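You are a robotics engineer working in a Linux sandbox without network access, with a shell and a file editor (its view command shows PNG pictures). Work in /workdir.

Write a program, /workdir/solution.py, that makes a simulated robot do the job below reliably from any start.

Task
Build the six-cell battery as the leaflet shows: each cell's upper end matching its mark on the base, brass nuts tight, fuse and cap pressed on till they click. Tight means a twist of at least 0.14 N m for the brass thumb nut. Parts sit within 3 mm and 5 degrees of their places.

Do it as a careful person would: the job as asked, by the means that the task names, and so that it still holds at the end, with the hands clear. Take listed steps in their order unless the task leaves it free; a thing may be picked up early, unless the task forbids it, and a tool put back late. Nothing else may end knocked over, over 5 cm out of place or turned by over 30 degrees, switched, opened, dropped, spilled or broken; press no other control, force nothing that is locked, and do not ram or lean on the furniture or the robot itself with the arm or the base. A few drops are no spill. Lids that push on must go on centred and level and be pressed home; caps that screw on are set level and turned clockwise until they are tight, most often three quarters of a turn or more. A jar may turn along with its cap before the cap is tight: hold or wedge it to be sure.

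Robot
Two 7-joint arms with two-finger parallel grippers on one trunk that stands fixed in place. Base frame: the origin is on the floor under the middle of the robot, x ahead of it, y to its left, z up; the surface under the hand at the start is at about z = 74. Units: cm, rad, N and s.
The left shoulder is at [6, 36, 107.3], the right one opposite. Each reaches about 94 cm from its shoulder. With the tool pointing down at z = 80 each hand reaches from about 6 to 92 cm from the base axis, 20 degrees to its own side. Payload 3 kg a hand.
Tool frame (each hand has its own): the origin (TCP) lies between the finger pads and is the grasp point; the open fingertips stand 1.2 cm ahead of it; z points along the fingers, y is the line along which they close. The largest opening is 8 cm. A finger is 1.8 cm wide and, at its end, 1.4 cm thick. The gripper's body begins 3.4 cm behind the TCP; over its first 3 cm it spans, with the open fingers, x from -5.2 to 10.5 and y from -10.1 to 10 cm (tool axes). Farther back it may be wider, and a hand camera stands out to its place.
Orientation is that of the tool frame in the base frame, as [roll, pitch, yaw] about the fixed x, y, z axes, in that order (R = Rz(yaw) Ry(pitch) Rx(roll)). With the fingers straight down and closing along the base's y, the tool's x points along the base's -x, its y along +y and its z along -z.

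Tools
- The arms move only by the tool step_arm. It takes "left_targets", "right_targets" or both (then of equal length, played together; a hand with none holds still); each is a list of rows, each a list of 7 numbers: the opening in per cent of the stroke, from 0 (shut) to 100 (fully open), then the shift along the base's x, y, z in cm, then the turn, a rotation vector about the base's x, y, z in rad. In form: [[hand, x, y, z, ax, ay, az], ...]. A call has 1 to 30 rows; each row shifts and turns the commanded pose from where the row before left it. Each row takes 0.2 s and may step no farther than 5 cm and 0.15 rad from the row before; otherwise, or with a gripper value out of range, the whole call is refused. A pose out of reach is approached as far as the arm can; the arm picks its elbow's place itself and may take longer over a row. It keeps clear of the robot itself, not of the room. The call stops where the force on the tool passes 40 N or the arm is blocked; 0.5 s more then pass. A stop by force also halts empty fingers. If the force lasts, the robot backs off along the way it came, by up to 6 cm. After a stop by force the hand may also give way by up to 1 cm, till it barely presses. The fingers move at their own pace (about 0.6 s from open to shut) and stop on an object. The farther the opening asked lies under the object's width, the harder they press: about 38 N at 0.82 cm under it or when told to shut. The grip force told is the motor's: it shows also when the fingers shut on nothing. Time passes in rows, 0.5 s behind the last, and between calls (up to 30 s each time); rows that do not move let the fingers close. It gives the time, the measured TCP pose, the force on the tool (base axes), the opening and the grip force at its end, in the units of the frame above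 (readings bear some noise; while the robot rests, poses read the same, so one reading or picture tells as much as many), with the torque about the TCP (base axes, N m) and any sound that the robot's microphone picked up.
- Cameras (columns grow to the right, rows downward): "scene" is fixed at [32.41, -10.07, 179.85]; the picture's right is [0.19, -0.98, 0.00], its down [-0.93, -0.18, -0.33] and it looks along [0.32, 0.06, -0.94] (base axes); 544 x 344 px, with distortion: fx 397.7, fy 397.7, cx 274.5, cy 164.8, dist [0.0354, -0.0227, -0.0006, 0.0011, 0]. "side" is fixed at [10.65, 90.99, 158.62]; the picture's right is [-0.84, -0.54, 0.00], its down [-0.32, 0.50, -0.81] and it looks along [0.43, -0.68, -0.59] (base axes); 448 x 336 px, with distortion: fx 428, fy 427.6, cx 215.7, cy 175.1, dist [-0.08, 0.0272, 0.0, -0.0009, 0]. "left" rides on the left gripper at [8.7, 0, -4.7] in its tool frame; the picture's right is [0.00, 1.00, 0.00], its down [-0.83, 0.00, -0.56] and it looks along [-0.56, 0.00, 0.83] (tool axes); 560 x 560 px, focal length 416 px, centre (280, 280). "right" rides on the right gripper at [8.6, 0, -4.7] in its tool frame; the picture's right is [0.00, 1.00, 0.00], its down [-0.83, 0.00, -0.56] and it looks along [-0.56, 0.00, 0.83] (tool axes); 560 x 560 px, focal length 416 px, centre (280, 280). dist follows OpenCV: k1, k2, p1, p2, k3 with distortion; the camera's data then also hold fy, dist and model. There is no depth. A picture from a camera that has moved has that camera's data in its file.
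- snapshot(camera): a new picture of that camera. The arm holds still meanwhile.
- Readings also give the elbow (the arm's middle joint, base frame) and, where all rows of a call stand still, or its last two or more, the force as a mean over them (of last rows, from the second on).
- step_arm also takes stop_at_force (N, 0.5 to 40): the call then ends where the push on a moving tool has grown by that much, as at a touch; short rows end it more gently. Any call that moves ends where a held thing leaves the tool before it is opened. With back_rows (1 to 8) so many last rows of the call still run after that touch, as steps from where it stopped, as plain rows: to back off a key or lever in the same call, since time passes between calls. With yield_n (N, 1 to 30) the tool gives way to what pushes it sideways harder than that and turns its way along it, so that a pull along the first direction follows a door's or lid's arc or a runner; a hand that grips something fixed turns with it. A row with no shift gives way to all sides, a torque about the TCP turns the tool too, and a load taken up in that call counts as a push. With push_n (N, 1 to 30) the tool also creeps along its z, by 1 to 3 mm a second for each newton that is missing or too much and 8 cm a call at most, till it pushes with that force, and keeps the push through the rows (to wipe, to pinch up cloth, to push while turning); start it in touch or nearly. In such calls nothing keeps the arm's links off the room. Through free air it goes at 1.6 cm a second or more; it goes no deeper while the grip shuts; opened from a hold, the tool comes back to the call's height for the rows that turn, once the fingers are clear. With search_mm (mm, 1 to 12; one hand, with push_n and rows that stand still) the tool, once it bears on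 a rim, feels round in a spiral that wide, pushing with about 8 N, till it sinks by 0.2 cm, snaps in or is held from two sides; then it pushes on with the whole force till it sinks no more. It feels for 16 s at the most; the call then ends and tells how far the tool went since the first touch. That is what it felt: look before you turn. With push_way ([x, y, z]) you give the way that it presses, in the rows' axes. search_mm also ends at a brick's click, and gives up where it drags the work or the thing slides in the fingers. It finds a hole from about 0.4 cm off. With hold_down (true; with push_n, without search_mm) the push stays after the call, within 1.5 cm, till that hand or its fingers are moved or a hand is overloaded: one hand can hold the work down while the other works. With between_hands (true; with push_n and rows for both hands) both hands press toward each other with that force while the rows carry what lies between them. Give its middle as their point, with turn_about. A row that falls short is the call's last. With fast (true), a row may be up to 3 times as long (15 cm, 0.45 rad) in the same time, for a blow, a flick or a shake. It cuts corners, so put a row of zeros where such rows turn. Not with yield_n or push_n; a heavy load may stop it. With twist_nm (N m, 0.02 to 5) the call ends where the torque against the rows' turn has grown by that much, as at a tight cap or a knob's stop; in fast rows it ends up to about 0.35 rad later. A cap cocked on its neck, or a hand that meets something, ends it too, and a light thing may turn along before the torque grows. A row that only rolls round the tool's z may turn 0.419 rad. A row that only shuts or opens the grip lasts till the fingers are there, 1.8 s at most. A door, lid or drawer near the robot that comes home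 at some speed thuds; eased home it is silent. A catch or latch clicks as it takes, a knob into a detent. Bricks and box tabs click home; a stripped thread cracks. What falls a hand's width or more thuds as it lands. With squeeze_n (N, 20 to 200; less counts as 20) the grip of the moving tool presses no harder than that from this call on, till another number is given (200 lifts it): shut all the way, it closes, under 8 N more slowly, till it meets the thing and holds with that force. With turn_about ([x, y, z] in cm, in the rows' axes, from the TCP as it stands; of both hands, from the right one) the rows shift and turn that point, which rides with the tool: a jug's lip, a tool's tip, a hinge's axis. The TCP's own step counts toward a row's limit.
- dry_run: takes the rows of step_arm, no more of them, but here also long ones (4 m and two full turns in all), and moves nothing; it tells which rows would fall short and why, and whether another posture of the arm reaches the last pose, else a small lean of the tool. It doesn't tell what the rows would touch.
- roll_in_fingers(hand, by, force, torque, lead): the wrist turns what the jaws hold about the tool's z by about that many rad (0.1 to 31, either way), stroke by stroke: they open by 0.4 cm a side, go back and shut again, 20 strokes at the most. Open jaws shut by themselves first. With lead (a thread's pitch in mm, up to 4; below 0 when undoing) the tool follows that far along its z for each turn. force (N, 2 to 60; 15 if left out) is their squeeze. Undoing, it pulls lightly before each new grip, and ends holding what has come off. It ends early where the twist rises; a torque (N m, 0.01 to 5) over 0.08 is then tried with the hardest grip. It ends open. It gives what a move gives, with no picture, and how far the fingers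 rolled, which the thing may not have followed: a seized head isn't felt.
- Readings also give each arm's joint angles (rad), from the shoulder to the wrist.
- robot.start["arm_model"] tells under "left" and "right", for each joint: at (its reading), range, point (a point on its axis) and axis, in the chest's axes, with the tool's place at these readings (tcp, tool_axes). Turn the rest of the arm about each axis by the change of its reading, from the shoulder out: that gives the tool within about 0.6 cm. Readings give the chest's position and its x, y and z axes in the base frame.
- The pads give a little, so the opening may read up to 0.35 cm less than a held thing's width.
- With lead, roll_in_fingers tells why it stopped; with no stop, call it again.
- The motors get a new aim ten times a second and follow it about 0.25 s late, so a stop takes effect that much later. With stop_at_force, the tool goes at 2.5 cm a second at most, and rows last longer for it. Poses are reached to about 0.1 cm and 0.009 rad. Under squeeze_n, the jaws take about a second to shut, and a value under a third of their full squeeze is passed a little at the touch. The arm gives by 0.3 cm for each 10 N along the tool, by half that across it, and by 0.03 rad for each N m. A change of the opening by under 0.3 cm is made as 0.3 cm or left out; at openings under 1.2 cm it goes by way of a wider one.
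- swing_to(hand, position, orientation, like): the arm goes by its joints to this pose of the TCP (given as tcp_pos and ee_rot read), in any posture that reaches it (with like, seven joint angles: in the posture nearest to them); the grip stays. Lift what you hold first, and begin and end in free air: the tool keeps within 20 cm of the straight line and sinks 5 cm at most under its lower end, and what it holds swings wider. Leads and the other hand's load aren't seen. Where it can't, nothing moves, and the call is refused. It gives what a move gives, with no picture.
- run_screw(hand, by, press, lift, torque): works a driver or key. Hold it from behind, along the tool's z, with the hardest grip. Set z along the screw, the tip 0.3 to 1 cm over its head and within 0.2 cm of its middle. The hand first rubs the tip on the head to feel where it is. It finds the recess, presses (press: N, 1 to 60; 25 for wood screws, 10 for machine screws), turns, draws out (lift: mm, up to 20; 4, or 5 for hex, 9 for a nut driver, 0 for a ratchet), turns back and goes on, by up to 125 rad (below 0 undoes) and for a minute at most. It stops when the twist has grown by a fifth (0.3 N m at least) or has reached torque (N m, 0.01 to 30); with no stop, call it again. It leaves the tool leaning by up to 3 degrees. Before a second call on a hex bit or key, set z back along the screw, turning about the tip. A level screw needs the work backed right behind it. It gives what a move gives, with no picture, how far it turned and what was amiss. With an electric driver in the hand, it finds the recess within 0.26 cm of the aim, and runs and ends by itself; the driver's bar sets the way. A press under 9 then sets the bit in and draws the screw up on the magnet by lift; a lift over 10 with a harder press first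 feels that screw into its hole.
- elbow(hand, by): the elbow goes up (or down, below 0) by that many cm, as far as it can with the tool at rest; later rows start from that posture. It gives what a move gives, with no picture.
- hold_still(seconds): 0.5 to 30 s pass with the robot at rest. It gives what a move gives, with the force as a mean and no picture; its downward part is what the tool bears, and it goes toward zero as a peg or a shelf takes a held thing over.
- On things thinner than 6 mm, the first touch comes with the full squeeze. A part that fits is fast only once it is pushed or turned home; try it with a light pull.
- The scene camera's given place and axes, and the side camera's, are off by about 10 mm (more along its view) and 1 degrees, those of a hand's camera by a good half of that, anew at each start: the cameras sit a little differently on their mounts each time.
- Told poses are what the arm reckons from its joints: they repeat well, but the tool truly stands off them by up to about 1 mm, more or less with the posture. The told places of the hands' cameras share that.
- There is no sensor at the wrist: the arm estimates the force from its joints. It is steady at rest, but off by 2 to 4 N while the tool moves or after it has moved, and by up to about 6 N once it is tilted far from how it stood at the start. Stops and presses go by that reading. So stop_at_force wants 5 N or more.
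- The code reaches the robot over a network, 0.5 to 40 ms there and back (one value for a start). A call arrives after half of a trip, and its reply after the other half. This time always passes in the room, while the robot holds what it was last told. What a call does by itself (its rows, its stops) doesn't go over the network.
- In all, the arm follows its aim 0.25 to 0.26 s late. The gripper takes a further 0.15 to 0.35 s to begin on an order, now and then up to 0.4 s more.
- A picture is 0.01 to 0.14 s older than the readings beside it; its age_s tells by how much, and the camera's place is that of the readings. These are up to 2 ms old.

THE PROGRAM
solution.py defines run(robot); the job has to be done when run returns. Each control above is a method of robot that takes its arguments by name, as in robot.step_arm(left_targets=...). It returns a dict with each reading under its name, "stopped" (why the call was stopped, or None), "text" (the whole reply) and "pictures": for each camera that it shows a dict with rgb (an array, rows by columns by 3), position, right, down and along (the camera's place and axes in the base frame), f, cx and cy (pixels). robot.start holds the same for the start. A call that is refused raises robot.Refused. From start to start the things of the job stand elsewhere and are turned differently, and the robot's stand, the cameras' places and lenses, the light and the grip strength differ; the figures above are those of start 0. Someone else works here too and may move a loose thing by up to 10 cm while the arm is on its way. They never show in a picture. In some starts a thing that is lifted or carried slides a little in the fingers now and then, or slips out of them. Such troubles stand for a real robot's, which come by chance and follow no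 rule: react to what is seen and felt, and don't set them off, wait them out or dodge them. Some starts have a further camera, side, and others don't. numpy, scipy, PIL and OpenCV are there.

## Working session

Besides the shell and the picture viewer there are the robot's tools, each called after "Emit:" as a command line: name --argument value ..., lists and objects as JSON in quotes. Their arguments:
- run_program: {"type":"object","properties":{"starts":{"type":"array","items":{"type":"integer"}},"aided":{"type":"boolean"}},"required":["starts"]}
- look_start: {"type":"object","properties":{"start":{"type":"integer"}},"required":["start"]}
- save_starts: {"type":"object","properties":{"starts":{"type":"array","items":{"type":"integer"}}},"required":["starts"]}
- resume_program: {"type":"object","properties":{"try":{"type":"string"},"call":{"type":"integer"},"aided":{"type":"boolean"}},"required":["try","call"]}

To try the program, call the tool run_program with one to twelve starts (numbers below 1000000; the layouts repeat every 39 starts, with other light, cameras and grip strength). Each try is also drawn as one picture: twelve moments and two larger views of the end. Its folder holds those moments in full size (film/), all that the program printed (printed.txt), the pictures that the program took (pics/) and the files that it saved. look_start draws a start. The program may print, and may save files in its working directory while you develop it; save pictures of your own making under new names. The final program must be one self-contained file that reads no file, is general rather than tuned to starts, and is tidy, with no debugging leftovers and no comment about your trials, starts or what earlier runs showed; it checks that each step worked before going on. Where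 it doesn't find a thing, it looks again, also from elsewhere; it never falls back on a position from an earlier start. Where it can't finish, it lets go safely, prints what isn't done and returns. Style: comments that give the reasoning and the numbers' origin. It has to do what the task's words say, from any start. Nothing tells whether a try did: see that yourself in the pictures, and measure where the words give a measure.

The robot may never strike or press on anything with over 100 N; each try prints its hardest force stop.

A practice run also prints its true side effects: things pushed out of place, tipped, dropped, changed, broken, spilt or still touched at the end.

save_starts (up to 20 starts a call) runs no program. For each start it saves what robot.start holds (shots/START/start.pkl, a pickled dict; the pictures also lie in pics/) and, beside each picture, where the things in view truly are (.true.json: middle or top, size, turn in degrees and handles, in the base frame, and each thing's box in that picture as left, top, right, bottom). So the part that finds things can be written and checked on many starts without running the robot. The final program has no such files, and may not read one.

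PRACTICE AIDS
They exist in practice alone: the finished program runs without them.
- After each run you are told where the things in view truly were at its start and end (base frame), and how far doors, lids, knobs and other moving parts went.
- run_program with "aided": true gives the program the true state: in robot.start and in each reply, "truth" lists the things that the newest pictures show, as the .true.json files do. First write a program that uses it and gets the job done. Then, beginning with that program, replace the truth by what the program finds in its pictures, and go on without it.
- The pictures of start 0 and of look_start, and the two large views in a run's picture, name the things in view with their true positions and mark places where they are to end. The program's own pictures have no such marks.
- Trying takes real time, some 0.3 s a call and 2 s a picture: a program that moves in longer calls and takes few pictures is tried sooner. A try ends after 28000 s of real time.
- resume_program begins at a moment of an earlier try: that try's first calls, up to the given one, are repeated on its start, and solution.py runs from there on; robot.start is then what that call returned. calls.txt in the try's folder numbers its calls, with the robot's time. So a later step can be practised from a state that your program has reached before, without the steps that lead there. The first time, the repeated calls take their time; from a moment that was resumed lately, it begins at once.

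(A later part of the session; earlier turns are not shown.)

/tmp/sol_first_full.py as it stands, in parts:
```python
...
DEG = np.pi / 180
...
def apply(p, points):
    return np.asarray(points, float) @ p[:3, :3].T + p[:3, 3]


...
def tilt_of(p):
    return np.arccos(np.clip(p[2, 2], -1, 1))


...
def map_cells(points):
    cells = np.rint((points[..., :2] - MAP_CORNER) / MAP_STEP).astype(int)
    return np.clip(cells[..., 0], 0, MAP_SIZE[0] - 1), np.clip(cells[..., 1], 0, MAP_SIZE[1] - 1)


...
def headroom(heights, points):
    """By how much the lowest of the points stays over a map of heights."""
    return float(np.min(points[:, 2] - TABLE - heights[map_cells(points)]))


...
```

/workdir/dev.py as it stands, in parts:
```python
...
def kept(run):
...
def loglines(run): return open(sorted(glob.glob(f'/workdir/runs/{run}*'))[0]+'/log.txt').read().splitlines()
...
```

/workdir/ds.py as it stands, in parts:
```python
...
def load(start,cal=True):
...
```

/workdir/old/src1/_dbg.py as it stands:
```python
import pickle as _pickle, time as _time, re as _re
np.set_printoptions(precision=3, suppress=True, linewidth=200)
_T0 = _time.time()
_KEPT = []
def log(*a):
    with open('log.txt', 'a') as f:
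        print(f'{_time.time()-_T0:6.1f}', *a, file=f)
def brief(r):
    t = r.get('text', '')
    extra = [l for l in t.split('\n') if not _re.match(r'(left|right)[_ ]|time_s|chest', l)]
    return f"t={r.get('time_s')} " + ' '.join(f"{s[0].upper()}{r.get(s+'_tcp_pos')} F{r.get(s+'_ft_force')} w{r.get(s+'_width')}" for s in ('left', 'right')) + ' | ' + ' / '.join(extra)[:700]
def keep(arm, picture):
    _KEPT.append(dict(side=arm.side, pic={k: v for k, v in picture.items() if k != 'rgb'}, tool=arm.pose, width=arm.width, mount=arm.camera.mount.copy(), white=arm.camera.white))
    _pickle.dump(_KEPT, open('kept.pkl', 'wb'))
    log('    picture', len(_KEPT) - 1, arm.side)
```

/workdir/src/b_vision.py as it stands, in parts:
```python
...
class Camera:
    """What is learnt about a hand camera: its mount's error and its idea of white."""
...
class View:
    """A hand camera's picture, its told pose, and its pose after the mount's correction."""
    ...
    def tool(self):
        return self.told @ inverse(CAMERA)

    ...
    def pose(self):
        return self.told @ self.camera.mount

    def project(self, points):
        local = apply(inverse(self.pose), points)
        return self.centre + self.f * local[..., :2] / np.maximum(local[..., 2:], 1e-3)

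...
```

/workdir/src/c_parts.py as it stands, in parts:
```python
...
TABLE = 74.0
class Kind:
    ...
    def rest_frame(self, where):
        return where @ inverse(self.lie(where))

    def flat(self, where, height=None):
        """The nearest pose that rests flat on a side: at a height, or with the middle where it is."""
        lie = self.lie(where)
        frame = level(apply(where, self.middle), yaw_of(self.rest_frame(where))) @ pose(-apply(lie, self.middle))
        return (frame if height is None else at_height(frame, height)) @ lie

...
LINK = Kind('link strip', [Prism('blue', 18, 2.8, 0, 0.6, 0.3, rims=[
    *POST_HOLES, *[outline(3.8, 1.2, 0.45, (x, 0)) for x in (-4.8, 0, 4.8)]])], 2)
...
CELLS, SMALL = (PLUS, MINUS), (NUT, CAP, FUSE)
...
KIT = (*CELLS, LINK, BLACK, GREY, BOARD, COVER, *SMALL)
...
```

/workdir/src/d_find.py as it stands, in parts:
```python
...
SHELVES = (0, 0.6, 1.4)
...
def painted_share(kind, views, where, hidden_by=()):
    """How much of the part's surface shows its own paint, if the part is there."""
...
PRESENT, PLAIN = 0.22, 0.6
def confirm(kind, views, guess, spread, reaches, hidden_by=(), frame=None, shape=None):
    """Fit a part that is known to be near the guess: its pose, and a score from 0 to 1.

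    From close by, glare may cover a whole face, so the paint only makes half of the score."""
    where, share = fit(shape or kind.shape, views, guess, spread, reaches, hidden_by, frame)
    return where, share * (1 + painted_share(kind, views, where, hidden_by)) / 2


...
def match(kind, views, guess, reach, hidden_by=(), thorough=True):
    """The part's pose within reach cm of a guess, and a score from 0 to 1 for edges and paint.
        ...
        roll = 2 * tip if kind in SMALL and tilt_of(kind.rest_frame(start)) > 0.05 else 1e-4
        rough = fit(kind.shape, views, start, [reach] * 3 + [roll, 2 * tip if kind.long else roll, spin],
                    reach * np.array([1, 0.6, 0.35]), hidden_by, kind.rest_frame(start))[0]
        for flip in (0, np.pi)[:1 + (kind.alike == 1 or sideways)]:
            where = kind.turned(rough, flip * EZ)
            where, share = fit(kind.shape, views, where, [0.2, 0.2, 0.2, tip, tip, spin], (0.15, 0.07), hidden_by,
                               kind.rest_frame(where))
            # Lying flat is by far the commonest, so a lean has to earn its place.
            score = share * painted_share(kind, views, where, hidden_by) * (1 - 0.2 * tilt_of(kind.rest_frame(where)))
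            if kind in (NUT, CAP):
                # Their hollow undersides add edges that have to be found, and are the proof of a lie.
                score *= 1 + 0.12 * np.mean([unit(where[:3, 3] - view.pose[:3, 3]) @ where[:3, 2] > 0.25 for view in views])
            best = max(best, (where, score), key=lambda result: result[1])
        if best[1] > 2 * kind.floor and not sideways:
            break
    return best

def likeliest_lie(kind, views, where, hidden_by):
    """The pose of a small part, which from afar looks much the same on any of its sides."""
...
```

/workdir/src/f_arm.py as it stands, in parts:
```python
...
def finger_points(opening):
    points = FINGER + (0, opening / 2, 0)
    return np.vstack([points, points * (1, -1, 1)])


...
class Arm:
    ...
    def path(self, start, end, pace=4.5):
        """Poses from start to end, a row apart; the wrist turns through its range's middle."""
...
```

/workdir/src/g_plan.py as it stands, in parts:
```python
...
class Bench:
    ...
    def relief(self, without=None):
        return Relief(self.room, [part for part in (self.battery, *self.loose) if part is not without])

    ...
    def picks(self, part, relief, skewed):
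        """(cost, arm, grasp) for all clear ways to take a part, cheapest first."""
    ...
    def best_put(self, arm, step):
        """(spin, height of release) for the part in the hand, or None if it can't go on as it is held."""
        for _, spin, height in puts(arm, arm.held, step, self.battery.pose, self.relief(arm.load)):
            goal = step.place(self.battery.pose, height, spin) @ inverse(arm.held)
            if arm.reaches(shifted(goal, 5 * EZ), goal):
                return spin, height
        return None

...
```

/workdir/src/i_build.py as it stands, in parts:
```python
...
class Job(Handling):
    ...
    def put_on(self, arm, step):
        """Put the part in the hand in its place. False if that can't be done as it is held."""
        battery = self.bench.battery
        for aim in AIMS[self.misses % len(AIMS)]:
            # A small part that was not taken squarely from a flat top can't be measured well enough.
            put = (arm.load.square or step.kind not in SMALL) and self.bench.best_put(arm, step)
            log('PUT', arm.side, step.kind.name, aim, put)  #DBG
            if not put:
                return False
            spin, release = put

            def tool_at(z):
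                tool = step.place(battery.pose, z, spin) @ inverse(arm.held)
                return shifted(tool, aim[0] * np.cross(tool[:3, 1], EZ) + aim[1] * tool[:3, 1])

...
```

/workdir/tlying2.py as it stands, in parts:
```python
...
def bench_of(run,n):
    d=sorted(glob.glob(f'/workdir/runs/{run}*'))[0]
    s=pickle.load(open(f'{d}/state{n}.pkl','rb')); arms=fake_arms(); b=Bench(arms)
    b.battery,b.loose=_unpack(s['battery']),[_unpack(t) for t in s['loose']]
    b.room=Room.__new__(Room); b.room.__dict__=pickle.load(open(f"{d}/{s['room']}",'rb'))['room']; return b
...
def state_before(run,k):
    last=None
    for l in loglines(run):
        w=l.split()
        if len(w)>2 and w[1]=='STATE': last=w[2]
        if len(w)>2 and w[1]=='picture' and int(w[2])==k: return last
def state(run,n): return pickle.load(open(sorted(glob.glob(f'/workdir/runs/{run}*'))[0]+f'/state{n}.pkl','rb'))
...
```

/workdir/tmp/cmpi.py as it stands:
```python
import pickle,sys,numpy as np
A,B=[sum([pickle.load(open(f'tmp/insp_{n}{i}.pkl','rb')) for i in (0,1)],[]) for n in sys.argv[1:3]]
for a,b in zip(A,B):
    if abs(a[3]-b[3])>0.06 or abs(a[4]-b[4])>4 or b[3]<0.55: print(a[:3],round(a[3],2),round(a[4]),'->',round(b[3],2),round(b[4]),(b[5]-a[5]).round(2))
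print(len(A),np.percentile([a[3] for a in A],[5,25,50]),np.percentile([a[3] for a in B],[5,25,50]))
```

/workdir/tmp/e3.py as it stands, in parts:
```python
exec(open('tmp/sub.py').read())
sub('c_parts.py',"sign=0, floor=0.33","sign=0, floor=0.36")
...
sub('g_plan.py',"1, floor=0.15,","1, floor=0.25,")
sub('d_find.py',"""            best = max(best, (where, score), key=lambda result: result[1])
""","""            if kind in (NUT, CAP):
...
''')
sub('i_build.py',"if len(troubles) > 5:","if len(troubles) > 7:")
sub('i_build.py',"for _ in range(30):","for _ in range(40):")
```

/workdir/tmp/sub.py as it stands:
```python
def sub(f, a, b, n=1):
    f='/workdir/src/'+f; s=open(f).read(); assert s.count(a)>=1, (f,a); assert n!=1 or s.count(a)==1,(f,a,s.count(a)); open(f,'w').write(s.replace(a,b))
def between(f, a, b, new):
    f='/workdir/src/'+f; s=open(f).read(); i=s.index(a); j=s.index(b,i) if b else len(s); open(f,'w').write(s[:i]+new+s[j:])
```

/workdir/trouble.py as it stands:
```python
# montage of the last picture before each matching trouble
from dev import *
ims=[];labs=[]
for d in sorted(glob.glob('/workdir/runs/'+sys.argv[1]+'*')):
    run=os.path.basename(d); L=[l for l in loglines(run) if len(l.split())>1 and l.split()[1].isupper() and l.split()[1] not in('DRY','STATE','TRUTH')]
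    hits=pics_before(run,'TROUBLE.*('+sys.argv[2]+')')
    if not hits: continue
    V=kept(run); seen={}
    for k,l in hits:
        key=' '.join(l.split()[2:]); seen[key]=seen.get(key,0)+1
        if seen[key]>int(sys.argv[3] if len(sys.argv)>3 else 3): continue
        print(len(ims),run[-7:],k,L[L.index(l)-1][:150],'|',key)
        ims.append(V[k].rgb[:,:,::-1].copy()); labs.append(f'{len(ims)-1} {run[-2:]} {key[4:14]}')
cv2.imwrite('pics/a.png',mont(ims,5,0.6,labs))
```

```bash
cd /workdir && cat > tmp/tinsp2.py <<'E'
from tlying2 import *
def mk(t):
    v=View.__new__(View); v.camera=Camera(); v.told,v.f,v.centre,v.rgb,v.solids,v.camera.mount,v.camera.white=t; v.size=np.array(v.rgb.shape[1::-1]); return v
R=[]; t0=time.time()
for c in pickle.load(open('tmp/inspset.pkl','rb'))[int(sys.argv[1])::2]:
    kind=[k for k in KIT if k.name==c['name']][0]; views=[mk(t) for t in c['views']]
    w,s=match(kind,views,c['guess'],0.6)
    if s>PRESENT: w=likeliest_lie(kind,views,w,())
    s=confirm(kind,views,w,[0.01]*6,(0.07,))[1]
    frame=kind.rest_frame(w); shelf=TABLE+min(SHELVES[:2],key=lambda shelf:abs(TABLE+shelf-frame[2,3]))
    f=kind.flat(w,shelf); f,m=confirm(kind,views,f,[0.3,0.3,1e-3,1e-4,1e-4,0.05 if kind.alike else 1e-3],(0.3,0.15,0.07),(),kind.rest_frame(f))
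    R.append((c['run'],c['k'],c['name'],round(s,2),round(m/s,2),round(tilt_of(frame)/DEG),round(tilt_of(w)/DEG),round(frame[2,3]-TABLE,2)))
pickle.dump(R,open(f'tmp/r{sys.argv[1]}.pkl','wb'))
E
export PYTHONPATH=$PYTHONPATH:/workdir; python3 tmp/tinsp2.py 0 & python3 tmp/tinsp2.py 1; wait; python3 - <<'E'
import pickle,numpy as np
R=sorted(pickle.load(open('tmp/r0.pkl','rb'))+pickle.load(open('tmp/r1.pkl','rb')))
for r in R:
    if r[4]<0.9 or r[5]>4: print(r[0][-7:],*r[1:])
print(np.percentile([r[4] for r in R if r[5]<=4],[2,5,25,50]))
E
```

```text
start58 65 cap 0.88 0.86 0 90 0.03
start58 264 nut 0.77 0.53 44 136 1.4
start58 285 nut 0.49 0.49 22 158 1.32
start59 173 nut 0.61 0.55 3 3 -0.24
start59 278 cap 0.98 0.82 1 1 0.09
start59 305 cap 0.29 0.6 18 18 -0.72
start61 87 cap 0.93 0.57 1 1 0.23
start61 133 nut 0.79 0.82 1 1 0.16
start61 263 nut 0.79 0.41 13 13 1.38
start61 265 cap 0.97 0.83 1 1 0.11
start40 361 nut 0.64 0.79 3 3 0.18
start40 462 cap 0.95 0.83 1 1 0.14
tart102 197 nut 0.73 0.3 42 42 0.46
tart106 166 nut 0.7 0.87 6 6 -0.16
tart106 171 nut 0.5 1.01 10 10 0.14
tart106 193 fuse 0.7 0.77 0 0 0.13
tart106 203 fuse 0.7 0.83 0 0 0.14
tart106 208 fuse 0.53 0.78 3 3 -0.14
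tart106 213 fuse 0.49 0.65 2 2 0.2
tart106 218 fuse 0.72 0.89 0 0 0.09
tart106 223 fuse 0.59 0.71 1 1 0.09
tart106 228 fuse 0.65 0.68 0 0 0.13
tart106 233 fuse 0.73 0.8 0 0 0.12
tart108 176 nut 0.76 0.87 2 2 0.09
tart108 201 cap 0.9 0.81 0 0 0.72
tart113 210 nut 0.87 0.76 2 2 0.19
tart113 215 nut 0.78 0.83 2 2 0.15
tart113 220 nut 0.86 0.85 2 2 0.11
tart113 230 nut 0.8 0.83 2 2 0.17
tart113 235 nut 0.76 0.83 2 2 0.18
tart113 240 nut 0.86 0.86 2 2 0.08
tart113 250 nut 0.88 0.82 2 2 0.09
tart113 255 nut 0.84 0.87 2 2 0.14
start84 234 fuse 0.58 0.41 17 17 0.58
start89 215 nut 0.58 0.87 5 5 0.06
start96 202 nut 0.85 0.47 11 11 0.18
start98 288 nut 0.82 0.62 2 2 0.26
start98 346 nut 0.87 0.81 2 2 0.16
start98 363 fuse 0.77 0.8 0 0 0.11
start98 376 cap 0.79 0.8 1 1 -0.07
start98 381 cap 0.63 0.86 1 1 -0.06
[0.6368 0.764  0.91   0.97  ]
```

```bash
cd /workdir && cat > tmp/e.py <<'E'
exec(open('tmp/sub.py').read())
sub('d_find.py','''            score = share * painted_share(kind, views, where, hidden_by) * (1 - 0.2 * tilt_of(kind.rest_frame(where)))''','''            lean = min(tilt_of(kind.rest_frame(where)) * (0.6 if kind in SMALL else 0.2), 0.15)
            score = share * painted_share(kind, views, where, hidden_by) * (1 - lean)''')
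sub('i_build.py','''            # A small part that was not taken squarely from a flat top can't be measured well enough.
            put = (arm.load.square or step.kind not in SMALL) and self.bench.best_put(arm, step)
''','''            # A small part that was not taken squarely from a flat top is measured poorly,
            # so it is only tried like that when taking it afresh has not helped.
            if step.kind in SMALL and not arm.load.square and self.misses < 3:
                break
            put = self.bench.best_put(arm, step)
''')
E
python3 tmp/e.py; export PYTHONPATH=$PYTHONPATH:/workdir; python3 tmp/tinsp.py new 0 & python3 tmp/tinsp.py new 1; wait; python3 tmp/cmpi.py old new | grep -v "\[0. 0. 0.\]"; ./ls_ 039_start91 200 | grep -E "ROUGH|link|TROUBLE|GRIP|DOWN" | grep -vE "TRUTH|FOUND" | cut -c1-200; ./ls_ 039_start91 3000 | grep TRUTH | grep -o "link strip[^t]*t[0-9.]*"; python3 trouble.py 039_start91 "link" 6 >/dev/null
```

```text
112.49370837211609
116.47388315200806
('037_start58', 285, 'nut') 0.47 4 -> 0.54 139 [-0.11  0.05  0.24]
('039_start106', 213, 'fuse') 0.52 1 -> 0.49 2 [ 0.03  0.04 -0.01]
('039_start84', 234, 'fuse') 0.3 5 -> 0.58 17 [ 0.02 -0.07  0.19]
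('039_start89', 215, 'nut') 0.55 1 -> 0.58 5 [ 0.03  0.01 -0.  ]
('037_start58', 264, 'nut') 0.63 177 -> 0.77 136 [ 0.03 -0.03 -0.19]
('037_start59', 103, 'cap') 0.77 89 -> 0.83 89 [-0.01  0.01  0.01]
('037_start59', 173, 'nut') 0.61 3 -> 0.46 178 [ 0.03  0.01 -0.03]
('037_start59', 305, 'cap') 0.29 29 -> 0.25 33 [-0.09 -0.23  0.18]
('037_start59', 406, 'nut') 0.61 2 -> 0.48 178 [ 0.02  0.   -0.03]
('039_start102', 197, 'nut') 0.73 37 -> 0.73 42 [-0.01  0.01  0.04]
('039_start106', 171, 'nut') 0.53 3 -> 0.51 2 [-0.   -0.01 -0.01]
('039_start106', 198, 'fuse') 0.51 1 -> 0.51 1 [-0. -0. -0.]
('039_start106', 208, 'fuse') 0.52 1 -> 0.53 3 [-0.02 -0.02 -0.01]
139 [0.48739438 0.71292783 0.7945041 ] [0.48785613 0.71676234 0.79754887]
  35.3 ROUGH [(array([74.237, 13.902]), (0.59)), (array([49.751, 12.693]), (0.16)), (array([73.599,  7.539]), (0.21))]
  61.2 ROUGH [(array([74.007, 14.169]), (0.59)), (array([47.527, 15.041]), (0.16)), (array([74.965, 20.276]), (0.23))]
 240.6 GRIP 0.42 0.5
 241.4 TROUBLE the base slipped out of the fingers
 368.2 GRIP 0.42 0.5
 370.7 DOWN base [ 52.004 -13.926  74.   ] -125
 425.5 PICK 3.49 left link strip
 429.1 INSPECT link strip 0.95 [61.184 47.372 74.477] 15 [-0.038  0.099  0.149  0.022  0.001  0.002]
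 429.8 PICK 3.53 left link strip
 431.0 TAKE left link strip 0.62 cost 1.1 lean 10 False [-0.049 -0.01   0.002  0.    -0.    -0.   ]
 432.7 GRIP 0.0 2.8
 433.2 TROUBLE the fingers did not get hold of the link strip
 514.5 PICK 3.72 left link strip
 518.0 INSPECT link strip 0.95 [61.216 47.356 74.491] 15 [-0.1    0.031  0.097  0.033  0.006 -0.   ]
 519.0 PICK 3.45 left link strip
 520.5 TAKE left link strip 0.67 cost 0.9 lean 6 False [ 0.03  -0.03   0.007 -0.    -0.    -0.   ]
 522.2 GRIP 0.0 2.8
 522.9 TROUBLE the fingers did not get hold of the link strip
 577.5 PICK 3.83 left link strip
 581.3 INSPECT link strip 0.93 [61.153 47.383 74.436] 15 [-0.019 -0.009 -0.008  0.019  0.003 -0.   ]
 582.5 PICK 3.88 left link strip
 583.9 TAKE left link strip 0.55 cost 1.3 lean 10 False [-0.046  0.004 -0.001  0.    -0.    -0.   ]
 585.5 GRIP 0.0 2.8
 586.0 TROUBLE the fingers did not get hold of the link strip
 685.7 PICK 2.97 left link strip
 687.9 INSPECT link strip 0.96 [61.078 47.36  74.459] 15 [ 0.078  0.023  0.052  0.018 -0.003  0.003]
 688.8 PICK 2.99 left link strip
 690.1 TAKE left link strip 0.94 cost 1.0 lean 10 False [-0.039 -0.002  0.001 -0.     0.    -0.   ]
 691.5 GRIP 0.0 2.8
 692.0 TROUBLE the fingers did not get hold of the link strip
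 759.8 PICK 5.24 left link strip
 761.9 INSPECT link strip 0.94 [61.1   47.372 74.453] 14 [0.03  0.036 0.015 0.021 0.001 0.   ]
 763.5 PICK 4.9 left link strip
 764.7 TAKE left link strip 0.9 cost 1.7 lean 23 False [ 0.022  0.021 -0.006 -0.    -0.    -0.001]
 766.3 GRIP 0.0 2.8
 766.9 TROUBLE the fingers did not get hold of the link strip
 848.8 PICK 4.25 left link strip
 852.1 INSPECT link strip 0.92 [61.195 47.407 74.408] 14 [-0.058 -0.048 -0.065  0.018  0.003 -0.001]
 857.4 PICK 4.49 left link strip
 858.8 TAKE left link strip 0.83 cost 1.7 lean 8 False [ 0.015 -0.007  0.002  0.    -0.001 -0.   ]
 860.0 TROUBLE the fingers met something beside the link strip
 921.8 PICK 6.64 left link strip
 925.1 INSPECT link strip 0.87 [61.209 47.388 74.413] 14 [-0.035  0.023 -0.007  0.023 -0.001  0.001]
 927.9 PICK 6.56 left link strip
 929.4 TAKE left link strip 0.55 cost 1.3 lean 10 False [ 0.021 -0.034  0.008  0.    -0.    -0.   ]
 930.5 TROUBLE the fingers met something beside the link strip
 986.3 PICK 3.5 left link strip
 988.3 INSPECT link strip 0.94 [61.217 47.362 74.476] 14 [-0.017  0.054  0.081 -0.007  0.009 -0.002]
 989.4 PICK 3.6 left link strip
 990.6 TAKE left link strip 0.92 cost 1.5 lean 16 False [ 0.141 -0.012  0.002 -0.    -0.001  0.   ]
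 991.4 GRIP 0.0 2.8
 991.9 TROUBLE the fingers did not get hold of the link strip
link strip[61.2, 47.4, 74.7]y-3t15
link strip[61.2, 47.4, 74.7]y-3t15
link strip[61.2, 47.4, 74.7]y-3t15
link strip[61.2, 47.4, 74.7]y-3t15
link strip[61.2, 47.4, 74.6]y-3t15
link strip[61.2, 47.4, 74.6]y-4t15
link strip[61.3, 47.4, 74.6]y-3t15
link strip[61.3, 47.4, 74.6]y-4t15
link strip[61.4, 48.7, 74.3]y2t0
link strip[61.4, 48.7, 74.3]y2t0
```

View /workdir/pics/a.png

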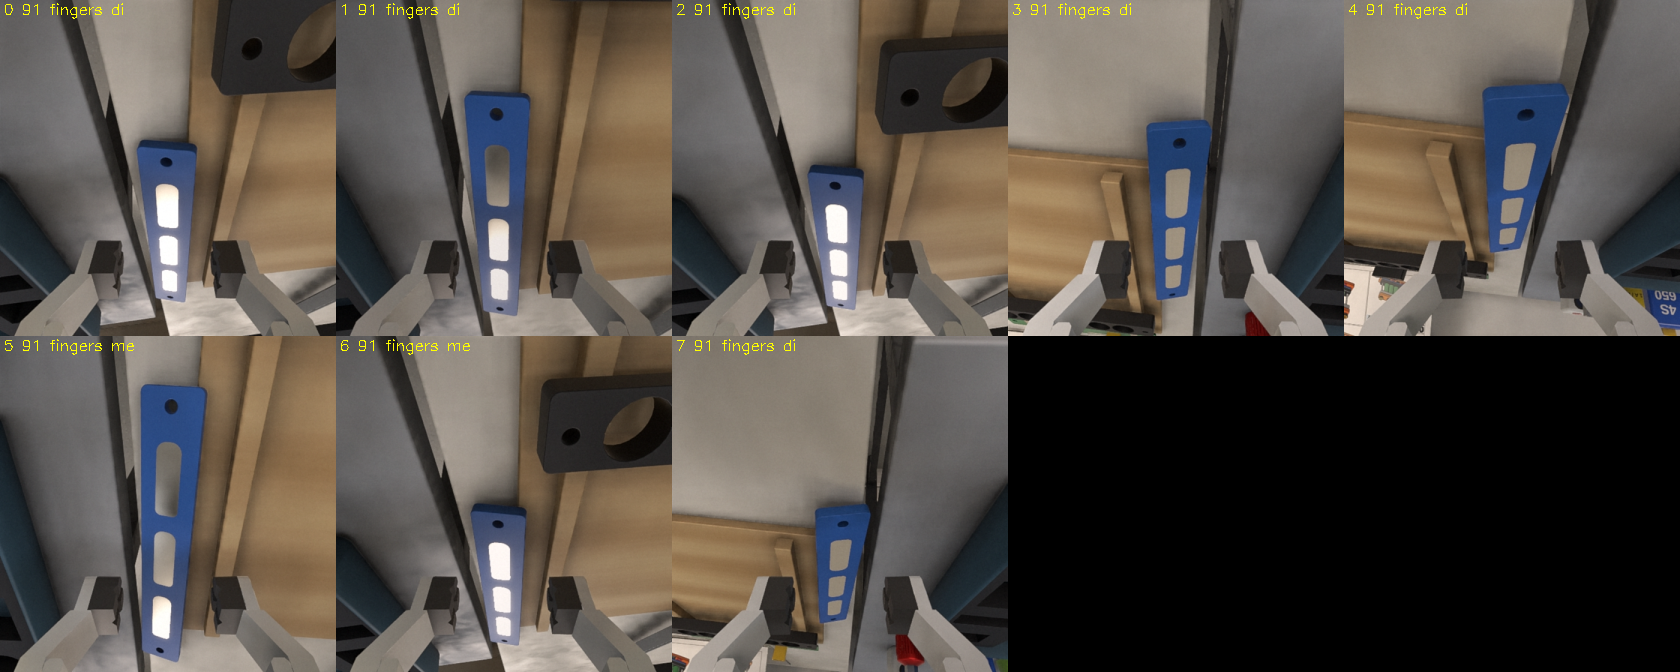

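```bash
cd /workdir && ./lg 039_start91 | awk '($1>430 && $1<433.5) || ($1>689.5 && $1<692) || ($1>858.5 && $1<860.1)' | cut -c1-230
```

```text
 430.2     +'left': 2} t=297.6 L[67.17, 47.62, 79.24] F[0.8, 2.4, -1.1] w3.97 J[-0.3, 0.7, 0.1, 1.8, 0.0, 0.8, -3.4] | 
 430.4     +'left': 1, 'stop_at_force': 8} t=298.3 L[67.16, 47.57, 79.22] F[0.5, 3.1, -1.2] w3.97 J[-0.3, 0.7, 0.1, 1.8, 0.0, 0.8, -3.4] | 
 431.0     picture 74 left
 431.0 TAKE left link strip 0.62 cost 1.1 lean 10 False [-0.049 -0.01   0.002  0.    -0.    -0.   ]
 431.8     +'left': 3, 'stop_at_force': 7} t=300.4 L[66.81, 47.27, 76.43] F[0.6, 2.9, 0.6] w3.97 J[-0.3, 0.7, 0.1, 1.8, 0.0, 0.8, -3.4] | stopped in row 3 (left hand): the force on the tool changed by as much as was asked; the com
 432.3     +'left': 1} t=301.1 L[66.87, 47.37, 76.52] F[1.3, 1.8, 0.2] w3.97 J[-0.3, 0.7, 0.1, 1.8, 0.0, 0.8, -3.4] | 
 432.7     +'left': 1, 'squeeze_n': 200} t=302.3 L[66.82, 47.36, 76.52] F[0.8, 2.2, 0.0] w0.0 J[-0.3, 0.7, 0.1, 1.8, 0.0, 0.8, -3.4] | 
 432.7 GRIP 0.0 2.8
 433.0     +'left': 1} t=303.4 L[66.82, 47.36, 76.52] F[0.9, 2.2, 0.0] w4.0 J[-0.3, 0.7, 0.1, 1.8, 0.0, 0.8, -3.4] | 
 433.2     +'left': 1} t=304.1 L[67.19, 47.59, 79.06] F[0.7, 0.2, -2.8] w4.0 J[-0.3, 0.7, 0.1, 1.8, 0.0, 0.8, -3.4] | 
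 433.2 TROUBLE the fingers did not get hold of the link strip
 690.1     picture 137 left
 690.1 TAKE left link strip 0.94 cost 1.0 lean 10 False [-0.039 -0.002  0.001 -0.     0.    -0.   ]
 690.8     +'left': 4, 'stop_at_force': 7} t=535.3 L[56.98, 47.77, 76.41] F[1.1, 3.1, -1.1] w4.0 J[-0.3, 0.5, 0.1, 2.3, 0.4, 0.2, -0.6] | stopped in row 4 (left hand): the force on the tool changed by as much as was asked; the com
 691.2     +'left': 1} t=536.1 L[56.97, 47.79, 76.5] F[1.3, 3.3, -1.7] w4.0 J[-0.3, 0.5, 0.1, 2.3, 0.4, 0.2, -0.6] | 
 691.5     +'left': 1, 'squeeze_n': 200} t=537.2 L[56.97, 47.79, 76.51] F[1.2, 3.3, -1.6] w0.0 J[-0.3, 0.5, 0.1, 2.3, 0.4, 0.2, -0.6] | 
 691.5 GRIP 0.0 2.8
 691.8     +'left': 1} t=538.5 L[56.97, 47.79, 76.51] F[1.4, 3.1, -1.7] w4.0 J[-0.3, 0.5, 0.1, 2.3, 0.4, 0.2, -0.6] | 
 858.8     picture 179 left
 858.8 TAKE left link strip 0.83 cost 1.7 lean 8 False [ 0.015 -0.007  0.002  0.    -0.001 -0.   ]
 859.5     +'left': 3, 'stop_at_force': 7} t=684.0 L[62.39, 47.25, 76.91] F[1.2, 2.2, -0.2] w4.0 J[-0.3, 0.6, 0.0, 2.2, -0.2, 0.2, -3.2] | stopped in row 3 (left hand): the force on the tool changed by as much as was asked; the co
 860.0     +'left': 1} t=684.7 L[61.98, 47.11, 79.05] F[2.4, 0.8, -2.5] w4.0 J[-0.3, 0.5, 0.1, 2.2, -0.2, 0.3, -3.2] | 
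 860.0 TROUBLE the fingers met something beside the link strip
```

```bash
cd /workdir && cat > tmp/v4.py <<'E'
from tlying2 import *
run='039_start91'; n=state_before(run,74); b=bench_of(run,n)
p=[q for q in b.loose if q.kind is LINK][0]; print(p.pose.round(3))
r=b.relief(p)
for sk in (False,True):
    K=b.picks(p,r,sk); print(len(K))
    for c,a,g in K[:8]: print(round(c,2),a.side,g.tool[:3,3].round(2),g.tool[:3,2].round(2),round(g.bite,2),round(g.cost,2),'clutter',round(headroom(r.clutter,apply(g.tool,finger_points(g.opening))),2))
m=b.room.clutter; lo=map_cells(np.array([48,38])); hi=map_cells(np.array([74,56]))
im=cv2.applyColorMap(np.clip(m[lo[0]:hi[0],lo[1]:hi[1]]*80,0,255).astype(np.uint8),cv2.COLORMAP_JET); im=cv2.resize(im,None,fx=10,fy=10,interpolation=0)
V=kept(run); ims=[im[::-1,::-1]]
for k in (72,73):
    X,Y=np.meshgrid(np.arange(48,74,0.03),np.arange(38,56,0.03),indexing='ij'); P=np.stack([X,Y,0*X+74.6],-1)
    ims.append(cv2.remap(V[k].rgb[:,:,::-1].copy(),V[k].project(P).astype(np.float32),None,1)[::-1,::-1])
h=min(i.shape[0] for i in ims); cv2.imwrite('pics/a.png',np.hstack([i[:h] for i in ims]))
E
PYTHONPATH=$PYTHONPATH:/workdir python3 tmp/v4.py; python3 - <<'E'
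import json,glob
for f in glob.glob('/workdir/shots/13/pics/*scene.true.json'):
    d=json.load(open(f)); d=d if isinstance(d,list) else d['things']
    for t in d:
        if t['centre'][1]>25: print(t['name'],t['centre'],t.get('size'),t.get('yaw'),t.get('tilt'))
E
```

```text
[[-0.998 -0.054  0.012 61.184]
 [ 0.055 -0.966  0.254 47.372]
 [-0.002  0.254  0.967 74.477]
 [ 0.     0.     0.     1.   ]]
0
434
1.53 left [66.84 47.25 75.88] [-0.14 -0.09 -0.99] 0.5 1.11 clutter -0.19
1.66 left [68.18 47.16 75.77] [-0.  -0.1 -1. ] 0.5 1.13 clutter -0.28
1.67 left [68.03 47.18 75.89] [ 0.13 -0.1  -0.99] 0.5 1.27 clutter 0.19
1.76 left [67.   47.24 75.96] [-0.26 -0.08 -0.96] 0.5 1.32 clutter -0.11
1.79 left [68.34 47.16 75.89] [-0.14 -0.09 -0.99] 0.5 1.26 clutter -0.27
1.87 left [67.87 47.19 75.97] [ 0.25 -0.11 -0.96] 0.5 1.48 clutter 0.2
1.96 left [57.04 47.79 75.87] [ 0.13 -0.1  -0.99] 0.5 0.97 clutter 0.18
1.98 left [68.5  47.16 75.97] [-0.26 -0.08 -0.96] 0.5 1.47 clutter -0.26
link strip [61.2, 47.4, 74.7] [18.0, 2.8, 0.6] -3.0 15
black cell holder [74.2, 36.1, 76.0] [18.0, 2.8, 1.2] -93.0 0
grey cell holder [49.2, 31.7, 75.5] [18.0, 2.8, 1.2] 157.0 20
contact board [80.2, 35.8, 76.4] [18.0, 2.8, 2.0] -93.0 0
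```

View /workdir/pics/a.png

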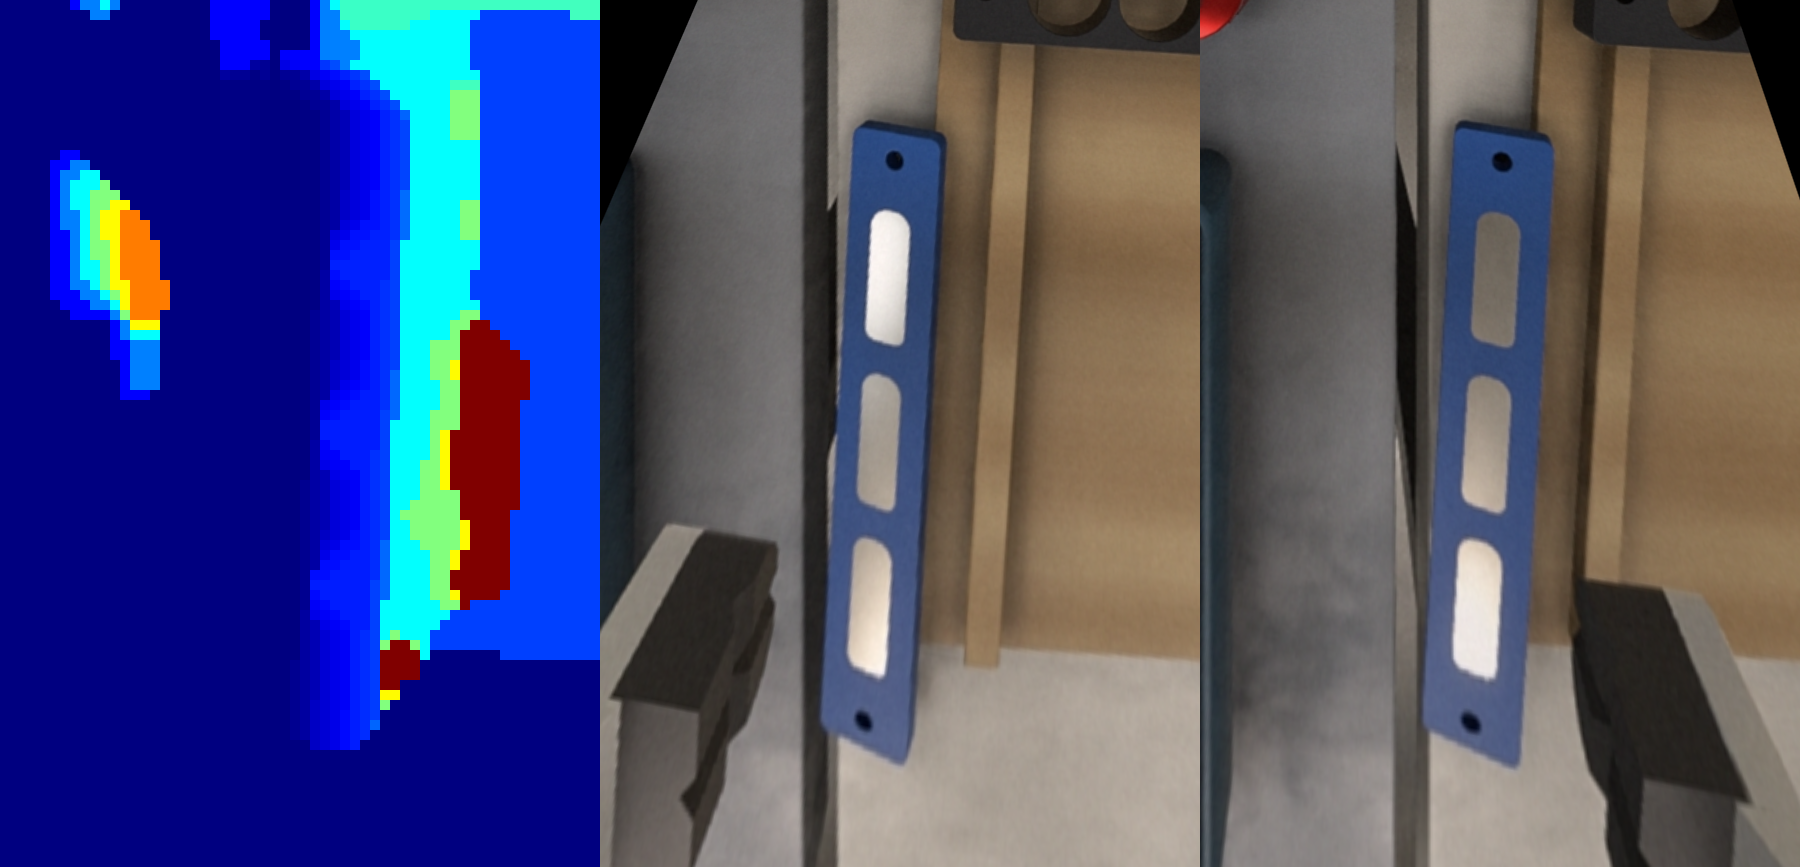

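```bash
cd /workdir && cat > tmp/v5.py <<'E'
from tlying2 import *
for d in sorted(glob.glob('runs/039*')+glob.glob('runs/038*')):
    run=os.path.basename(d); n=[l.split()[2] for l in loglines(run) if ' STATE ' in l][-1]; s=state(run,n)
    for a in s['arms']:
        B=np.array(a['biases']); med=np.median(B,0); dev=np.linalg.norm(B-med,axis=1)
        print(run[-7:],len(B),med.round(2),(B.mean(0)-med).round(3),(dev>0.1).sum(),np.sort(dev)[::-1][:4].round(2))
E
PYTHONPATH=$PYTHONPATH:/workdir python3 tmp/v5.py | head -40; ./lg 039_start91 | awk '($1>425 && $1<430.3)' | cut -c1-200
```

```text
start39 134 [-0.07  0.01  0.01] [0.    0.002 0.   ] 0 [0.07 0.07 0.07 0.07]
start39 160 [-0.04 -0.08 -0.01] [ 0.001 -0.002  0.   ] 0 [0.07 0.07 0.07 0.07]
start40 266 [ 0.07 -0.01  0.01] [-0.001 -0.     0.   ] 0 [0.07 0.06 0.06 0.06]
start40 206 [ 0.03  0.09 -0.01] [ 0.001 -0.001  0.001] 0 [0.07 0.06 0.06 0.06]
 425.5 PICK 3.49 left link strip
 427.3     +'left': 24} t=295.1 L[67.88, 44.02, 85.33] F[0.7, 2.6, 0.8] w5.97 J[-0.2, 0.5, 0.1, 1.9, 0.1, 0.7, -3.4] | 
 428.1     picture 72 left
 428.4     +'left': 2} t=296.1 L[68.33, 51.91, 84.67] F[1.2, 1.0, 0.7] w5.97 J[-0.3, 0.6, 0.1, 1.8, 0.1, 0.7, -3.5] | 
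 429.0     picture 73 left
 429.1 INSPECT link strip 0.95 [61.184 47.372 74.477] 15 [-0.038  0.099  0.149  0.022  0.001  0.002]
 429.1 STATE 230 0
 429.8 PICK 3.53 left link strip
 430.2     +'left': 2} t=297.6 L[67.17, 47.62, 79.24] F[0.8, 2.4, -1.1] w3.97 J[-0.3, 0.7, 0.1, 1.8, 0.0, 0.8, -3.4] | Traceback (most recent call last):
  File "/workdir/tmp/v5.py", line 3, in <module>
    run=os.path.basename(d); n=[l.split()[2] for l in loglines(run) if ' STATE ' in l][-1]; s=state(run,n)
                               ~~~~~~~~~~~~~~~~~~~~~~~~~~~~~~~~~~~~~~~~~~~~~~~~~~~~~~~^^^^
IndexError: list index out of range
```

```bash
cd /workdir && cat > tmp/v5.py <<'E'
from tlying2 import *
for d in sorted(glob.glob('runs/039*')):
    run=os.path.basename(d); n=[l.split()[2] for l in loglines(run) if ' STATE ' in l][-1]; s=state(run,n)
    for a in s['arms']:
        B=np.array(a['biases']); med=np.median(B,0); dev=np.linalg.norm(B-med,axis=1)
        if dev.max()>0.1 or '91' in run: print(run[-7:],len(B),med.round(2),(B.mean(0)-med).round(3),(dev>0.1).sum(),np.sort(dev)[::-1][:4].round(2))
s=state('039_start91',230); print(s['arms'][0]['aim'][:3,3])
E
PYTHONPATH=$PYTHONPATH:/workdir python3 tmp/v5.py | head -40; ./lg 039_start91 | awk '($1>364 && $1<373) || ($1>400 && $1<427)' | grep -v picture | cut -c1-250 | tail -32 | grep -v "right"
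```

```text
start91 127 [ 0.04  0.03 -0.33] [0.009 0.007 0.016] 61 [0.37 0.36 0.36 0.35]
start91 96 [-0.07 -0.08 -0.01] [ 0.     0.001 -0.   ] 0 [0.08 0.06 0.06 0.05]
start95 80 [ 0.02 -0.1  -0.05] [ 0.01  -0.004  0.001] 6 [0.16 0.14 0.14 0.13]
[68.406 51.867 84.263]
 366.5     +'left': 2} t=216.3 L[74.63, 23.49, 87.75] F[-0.3, -0.1, -1.0] w1.73 J[-0.0, 0.7, 0.2, 1.6, -0.2, 0.9, 0.2] | 
 366.9     +'left': 1, 'stop_at_force': 8} t=217.3 L[74.59, 23.44, 86.33] F[2.5, 1.7, -1.8] w1.73 J[-0.0, 0.7, 0.2, 1.6, -0.2, 0.9, 0.2] | 
 367.4 TAKE left base 0.91 cost 0.0 lean 0 True [-0.023 -0.002  0.    -0.    -0.001  0.002]
 367.9     +'left': 4, 'stop_at_force': 7} t=219.2 L[74.64, 23.51, 83.36] F[1.8, 1.3, 0.4] w1.73 J[-0.0, 0.8, 0.2, 1.6, -0.2, 0.8, 0.2] | 
 368.2     +'left': 1, 'squeeze_n': 200} t=220.3 L[74.63, 23.51, 83.36] F[1.9, 1.1, 0.2] w0.42 J[-0.0, 0.8, 0.2, 1.6, -0.2, 0.8, 0.2] | 
 368.2 GRIP 0.42 0.5
 369.7     +'left': 12} t=223.2 L[56.64, -7.2, 84.67] F[2.2, 2.3, -0.7] w0.42 J[0.4, 0.7, 0.4, 1.7, -0.4, 0.8, 0.3] | 
 370.7     +'left': 3, 'stop_at_force': 6} t=225.1 L[56.66, -7.24, 83.35] F[1.9, 2.9, 1.5] w0.42 J[0.4, 0.7, 0.4, 1.7, -0.4, 0.8, 0.3] | 
 370.7 DOWN base [ 52.004 -13.926  74.   ] -125
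 371.1     +'left': 1} t=226.2 L[56.66, -7.25, 83.33] F[1.3, 1.7, 0.7] w1.72 J[0.4, 0.7, 0.4, 1.7, -0.4, 0.8, 0.3] | 
 371.5     +'left': 3} t=227.3 L[56.71, -7.31, 86.35] F[1.3, 2.4, -0.2] w1.72 J[0.3, 0.7, 0.4, 1.7, -0.3, 0.8, 0.3] | 
 371.5 STATE 182 0
 371.9     +'left': 4} t=228.7 L[56.7, -7.21, 100.28] F[2.4, 1.2, -1.3] w1.72 J[0.3, 0.5, 0.5, 1.7, -0.2, 1.1, 0.2] | 
 372.7     +swing_to {'hand': 'left'} t=231.2 L[39.97, 50.04, 109.95] F[2.5, 3.1, -0.8] w1.72 J[-0.4, -0.6, 0.0, 2.6, 0.0, 1.2, -0.4] | 
 420.5 FOUND base[ 52.1 -14.1  74.6]t0s0.79 plus [80.9 10.3 77.6]t0s0.74 plus [ 60.1 -17.4  77.5]t0s0.67 plus [52.  -0.1 77.5]t0s0.46 minus[ 76.8 -11.3  78.2]t0s0.60 minus[78.1 -6.2 78.2]t0s0.55 minus[84.4 -2.4 78.2]t0s0.53 link [61.2 47.5 74.6]t13s0
 421.5 STATE 225 0
 425.5 PICK 3.49 left link strip
```

```bash
cd /workdir && cat > tmp/v5.py <<'E'
from tlying2 import *
for run in ('039_start91','039_start95'):
    n=[l.split()[2] for l in loglines(run) if ' STATE ' in l][-1]; s=state(run,n)
    B=np.array(s['arms'][0]['biases']); print(B[:,2].round(2).tolist())
    K=pickle.load(open(glob.glob(f'runs/{run}/kept.pkl')[0],'rb')); K=[(i,k) for i,k in enumerate(K) if k['side']=='left']
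    for j in range(0,len(K),9):
        i,k=K[j]; print(i,k['tool'][:3,3].round(0),k['tool'][:3,2].round(1),k['width'],B[j+1].round(2), (k['tool'][:3,:3].T@B[j+1]).round(2))
    break
E
PYTHONPATH=$PYTHONPATH:/workdir python3 tmp/v5.py; ./lg 039_start91 | awk '($1>238 && $1<245)' | cut -c1-330
```

```text
[-0.33, -0.25, -0.27, -0.23, -0.35, -0.36, -0.35, -0.35, -0.37, -0.38, -0.39, -0.39, -0.38, -0.27, -0.26, -0.26, -0.34, -0.31, -0.33, -0.33, -0.25, -0.23, -0.27, -0.35, -0.36, -0.33, -0.35, -0.37, -0.33, -0.31, -0.3, -0.31, -0.24, -0.28, -0.24, -0.38, -0.35, -0.34, -0.36, -0.35, -0.35, -0.31, -0.34, -0.28, -0.26, -0.26, -0.27, -0.35, -0.36, -0.39, -0.35, -0.39, -0.42, -0.31, -0.31, -0.32, -0.27, -0.26, -0.28, -0.35, -0.34, -0.37, -0.36, -0.37, -0.37, -0.31, -0.31, -0.29, -0.26, -0.23, -0.26, -0.35, -0.36, -0.33, -0.36, -0.35, -0.37, -0.29, -0.29, -0.27, -0.23, -0.22, -0.27, -0.35, -0.35, -0.35, -0.36, -0.36, -0.35, -0.19, -0.19, -0.2, -0.26, -0.26, -0.24, -0.36, -0.36, -0.34, -0.35, -0.38, -0.35, -0.35, -0.33, -0.31, -0.25, -0.24, -0.24, -0.37, -0.36, -0.38, -0.35, -0.35, -0.34, -0.3, -0.29, -0.28, -0.26, -0.23, -0.21, -0.36, -0.33, -0.38, -0.38, -0.36, -0.32, -0.36, -0.34]
0 [ 46.  32. 113.] [ 0.2  0.  -1. ] 8.0 [ 0.2   0.05 -0.25] [-0.14  0.05  0.29]
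18 [74. 14. 99.] [ 0.4 -0.2 -0.9] 8.0 [-0.12  0.06 -0.39] [-0.28  0.01  0.3 ]
32 [75. 22. 86.] [-0.  0. -1.] 1.68 [ 0.16  0.02 -0.33] [-0.16  0.03  0.32]
41 [ 72.  10. 105.] [-0.3  0.1 -1. ] 8.0 [ 0.    0.02 -0.33] [-0.1   0.02  0.32]
59 [ 51.  29. 103.] [-0.3 -0.1 -1. ] 7.97 [ 0.03  0.06 -0.34] [-0.14  0.05  0.31]
77 [ 50.  19. 115.] [ 0.2  0.1 -1. ] 8.0 [ 0.15  0.21 -0.27] [-0.16  0.1   0.32]
95 [64. 47. 79.] [ 0.  -0.1 -1. ] 4.0 [-0.3   0.01 -0.32] [-0.3  -0.02  0.31]
104 [ 69.   4. 109.] [-0.3  0.  -1. ] 8.0 [ 0.05  0.01 -0.37] [-0.16  0.01  0.34]
122 [ 56.  36. 104.] [-0.3  0.1 -1. ] 8.0 [ 0.04  0.   -0.33] [-0.14  0.02  0.3 ]
140 [ 43.   1. 107.] [ 0.2  0.1 -1. ] 8.0 [ 0.22  0.13 -0.27] [-0.17  0.07  0.32]
158 [58. 48. 79.] [ 0.4 -0.1 -0.9] 4.0 [ 0.23 -0.   -0.2 ] [-0.14  0.02  0.27]
167 [ 74.  17. 110.] [-0.3 -0.2 -1. ] 8.0 [ 0.    0.1  -0.35] [-0.16  0.09  0.32]
185 [ 53.  32. 108.] [-0.3 -0.  -1. ] 8.0 [ 0.04  0.04 -0.38] [-0.16  0.04  0.34]
203 [ 49.   7. 109.] [ 0.2 -0.1 -1. ] 8.0 [ 0.19 -0.06 -0.21] [-0.14  0.    0.25]
 238.6     +'left': 2} t=134.6 L[74.46, 22.27, 87.72] F[-0.1, 0.4, 0.5] w1.68 J[0.0, 0.7, 0.2, 1.6, -0.2, 0.9, 0.2] | 
 239.0     +'left': 1, 'stop_at_force': 8} t=135.7 L[74.48, 22.27, 86.34] F[-1.2, 1.9, 1.0] w1.68 J[0.0, 0.7, 0.2, 1.6, -0.2, 0.9, 0.2] | 
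 239.5     picture 32 left
 239.6 TAKE left base 0.92 cost 0.0 lean 0 True [ 0.004  0.006  0.001  0.    -0.001  0.   ]
 240.1     +'left': 3, 'stop_at_force': 7} t=137.5 L[74.48, 22.28, 83.32] F[1.4, 1.0, -0.9] w1.68 J[0.0, 0.8, 0.2, 1.6, -0.2, 0.8, 0.2] | 
 240.6     +'left': 1, 'squeeze_n': 200} t=138.6 L[74.49, 22.3, 83.32] F[1.6, 2.1, -0.7] w0.42 J[0.0, 0.8, 0.2, 1.6, -0.2, 0.8, 0.2] | 
 240.6 GRIP 0.42 0.5
 241.3     +'left': 16} t=139.8 L[74.44, 22.29, 92.18] F[1.0, 1.1, -1.4] w0.0 J[-0.0, 0.6, 0.3, 1.6, -0.2, 1.0, 0.2] | stopped in row 4 (left hand): the held thing left the tool; the commanded pose is now the measured one
 241.4 TROUBLE the base slipped out of the fingers
 241.9 TRUTH base[74.0, 15.3, 79.4]y-95t0 link strip[61.2, 47.4, 74.7]y-3t15 black cell holder[74.2, 36.1, 76.0]y-93t0 grey cell holder[49.2, 31.7, 75.5]y157t20 contact board[80.2, 35.8, 76.4]y-93t0 cover[48.7, 13.7, 74.5]y-129t0 cell[80.9, 10.4, 77.5]y-148t0 cell[78.2, -6.2, 78.1]y-104t180 cell[52.1, 0.0, 77.5]y-15t0 cell[84.5,
 241.9 STATE 104 0
 242.2     +'left': 2} t=140.7 L[74.42, 22.26, 100.28] F[1.0, 1.8, -1.6] w0.0 J[-0.0, 0.5, 0.3, 1.5, -0.2, 1.1, 0.2] | 
 242.9     +swing_to {'hand': 'left'} t=143.3 L[39.97, 50.02, 109.99] F[1.1, 1.8, -0.6] w0.0 J[-0.4, -0.6, 0.0, 2.6, -0.0, 1.2, -0.4] | 
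 243.3     +'left': 1} t=144.6 L[39.95, 50.02, 110.0] F[0.5, 2.5, -0.7] w8.0 J[-0.4, -0.6, 0.0, 2.6, 0.0, 1.2, -0.4] | 
 243.7     +swing_to {'hand': 'left'} t=146.0 L[48.86, 34.76, 109.45] F[1.3, 2.3, -2.8] w8.0 J[0.0, -0.5, -0.0, 2.6, 0.1, 0.8, -0.4] | 
 244.2     picture 33 left
 244.6     +swing_to {'hand': 'left'} t=147.3 L[48.89, 20.74, 109.44] F[0.4, 4.1, -1.1] w8.0 J[0.3, -0.4, 0.0, 2.5, 0.0, 0.8, -0.0] | Traceback (most recent call last):
  File "/workdir/tmp/v5.py", line 7, in <module>
    i,k=K[j]; print(i,k['tool'][:3,3].round(0),k['tool'][:3,2].round(1),k['width'],B[j+1].round(2), (k['tool'][:3,:3].T@B[j+1]).round(2))
                                                                                   ~^^^^^
IndexError: index 127 is out of bounds for axis 0 with size 127
```

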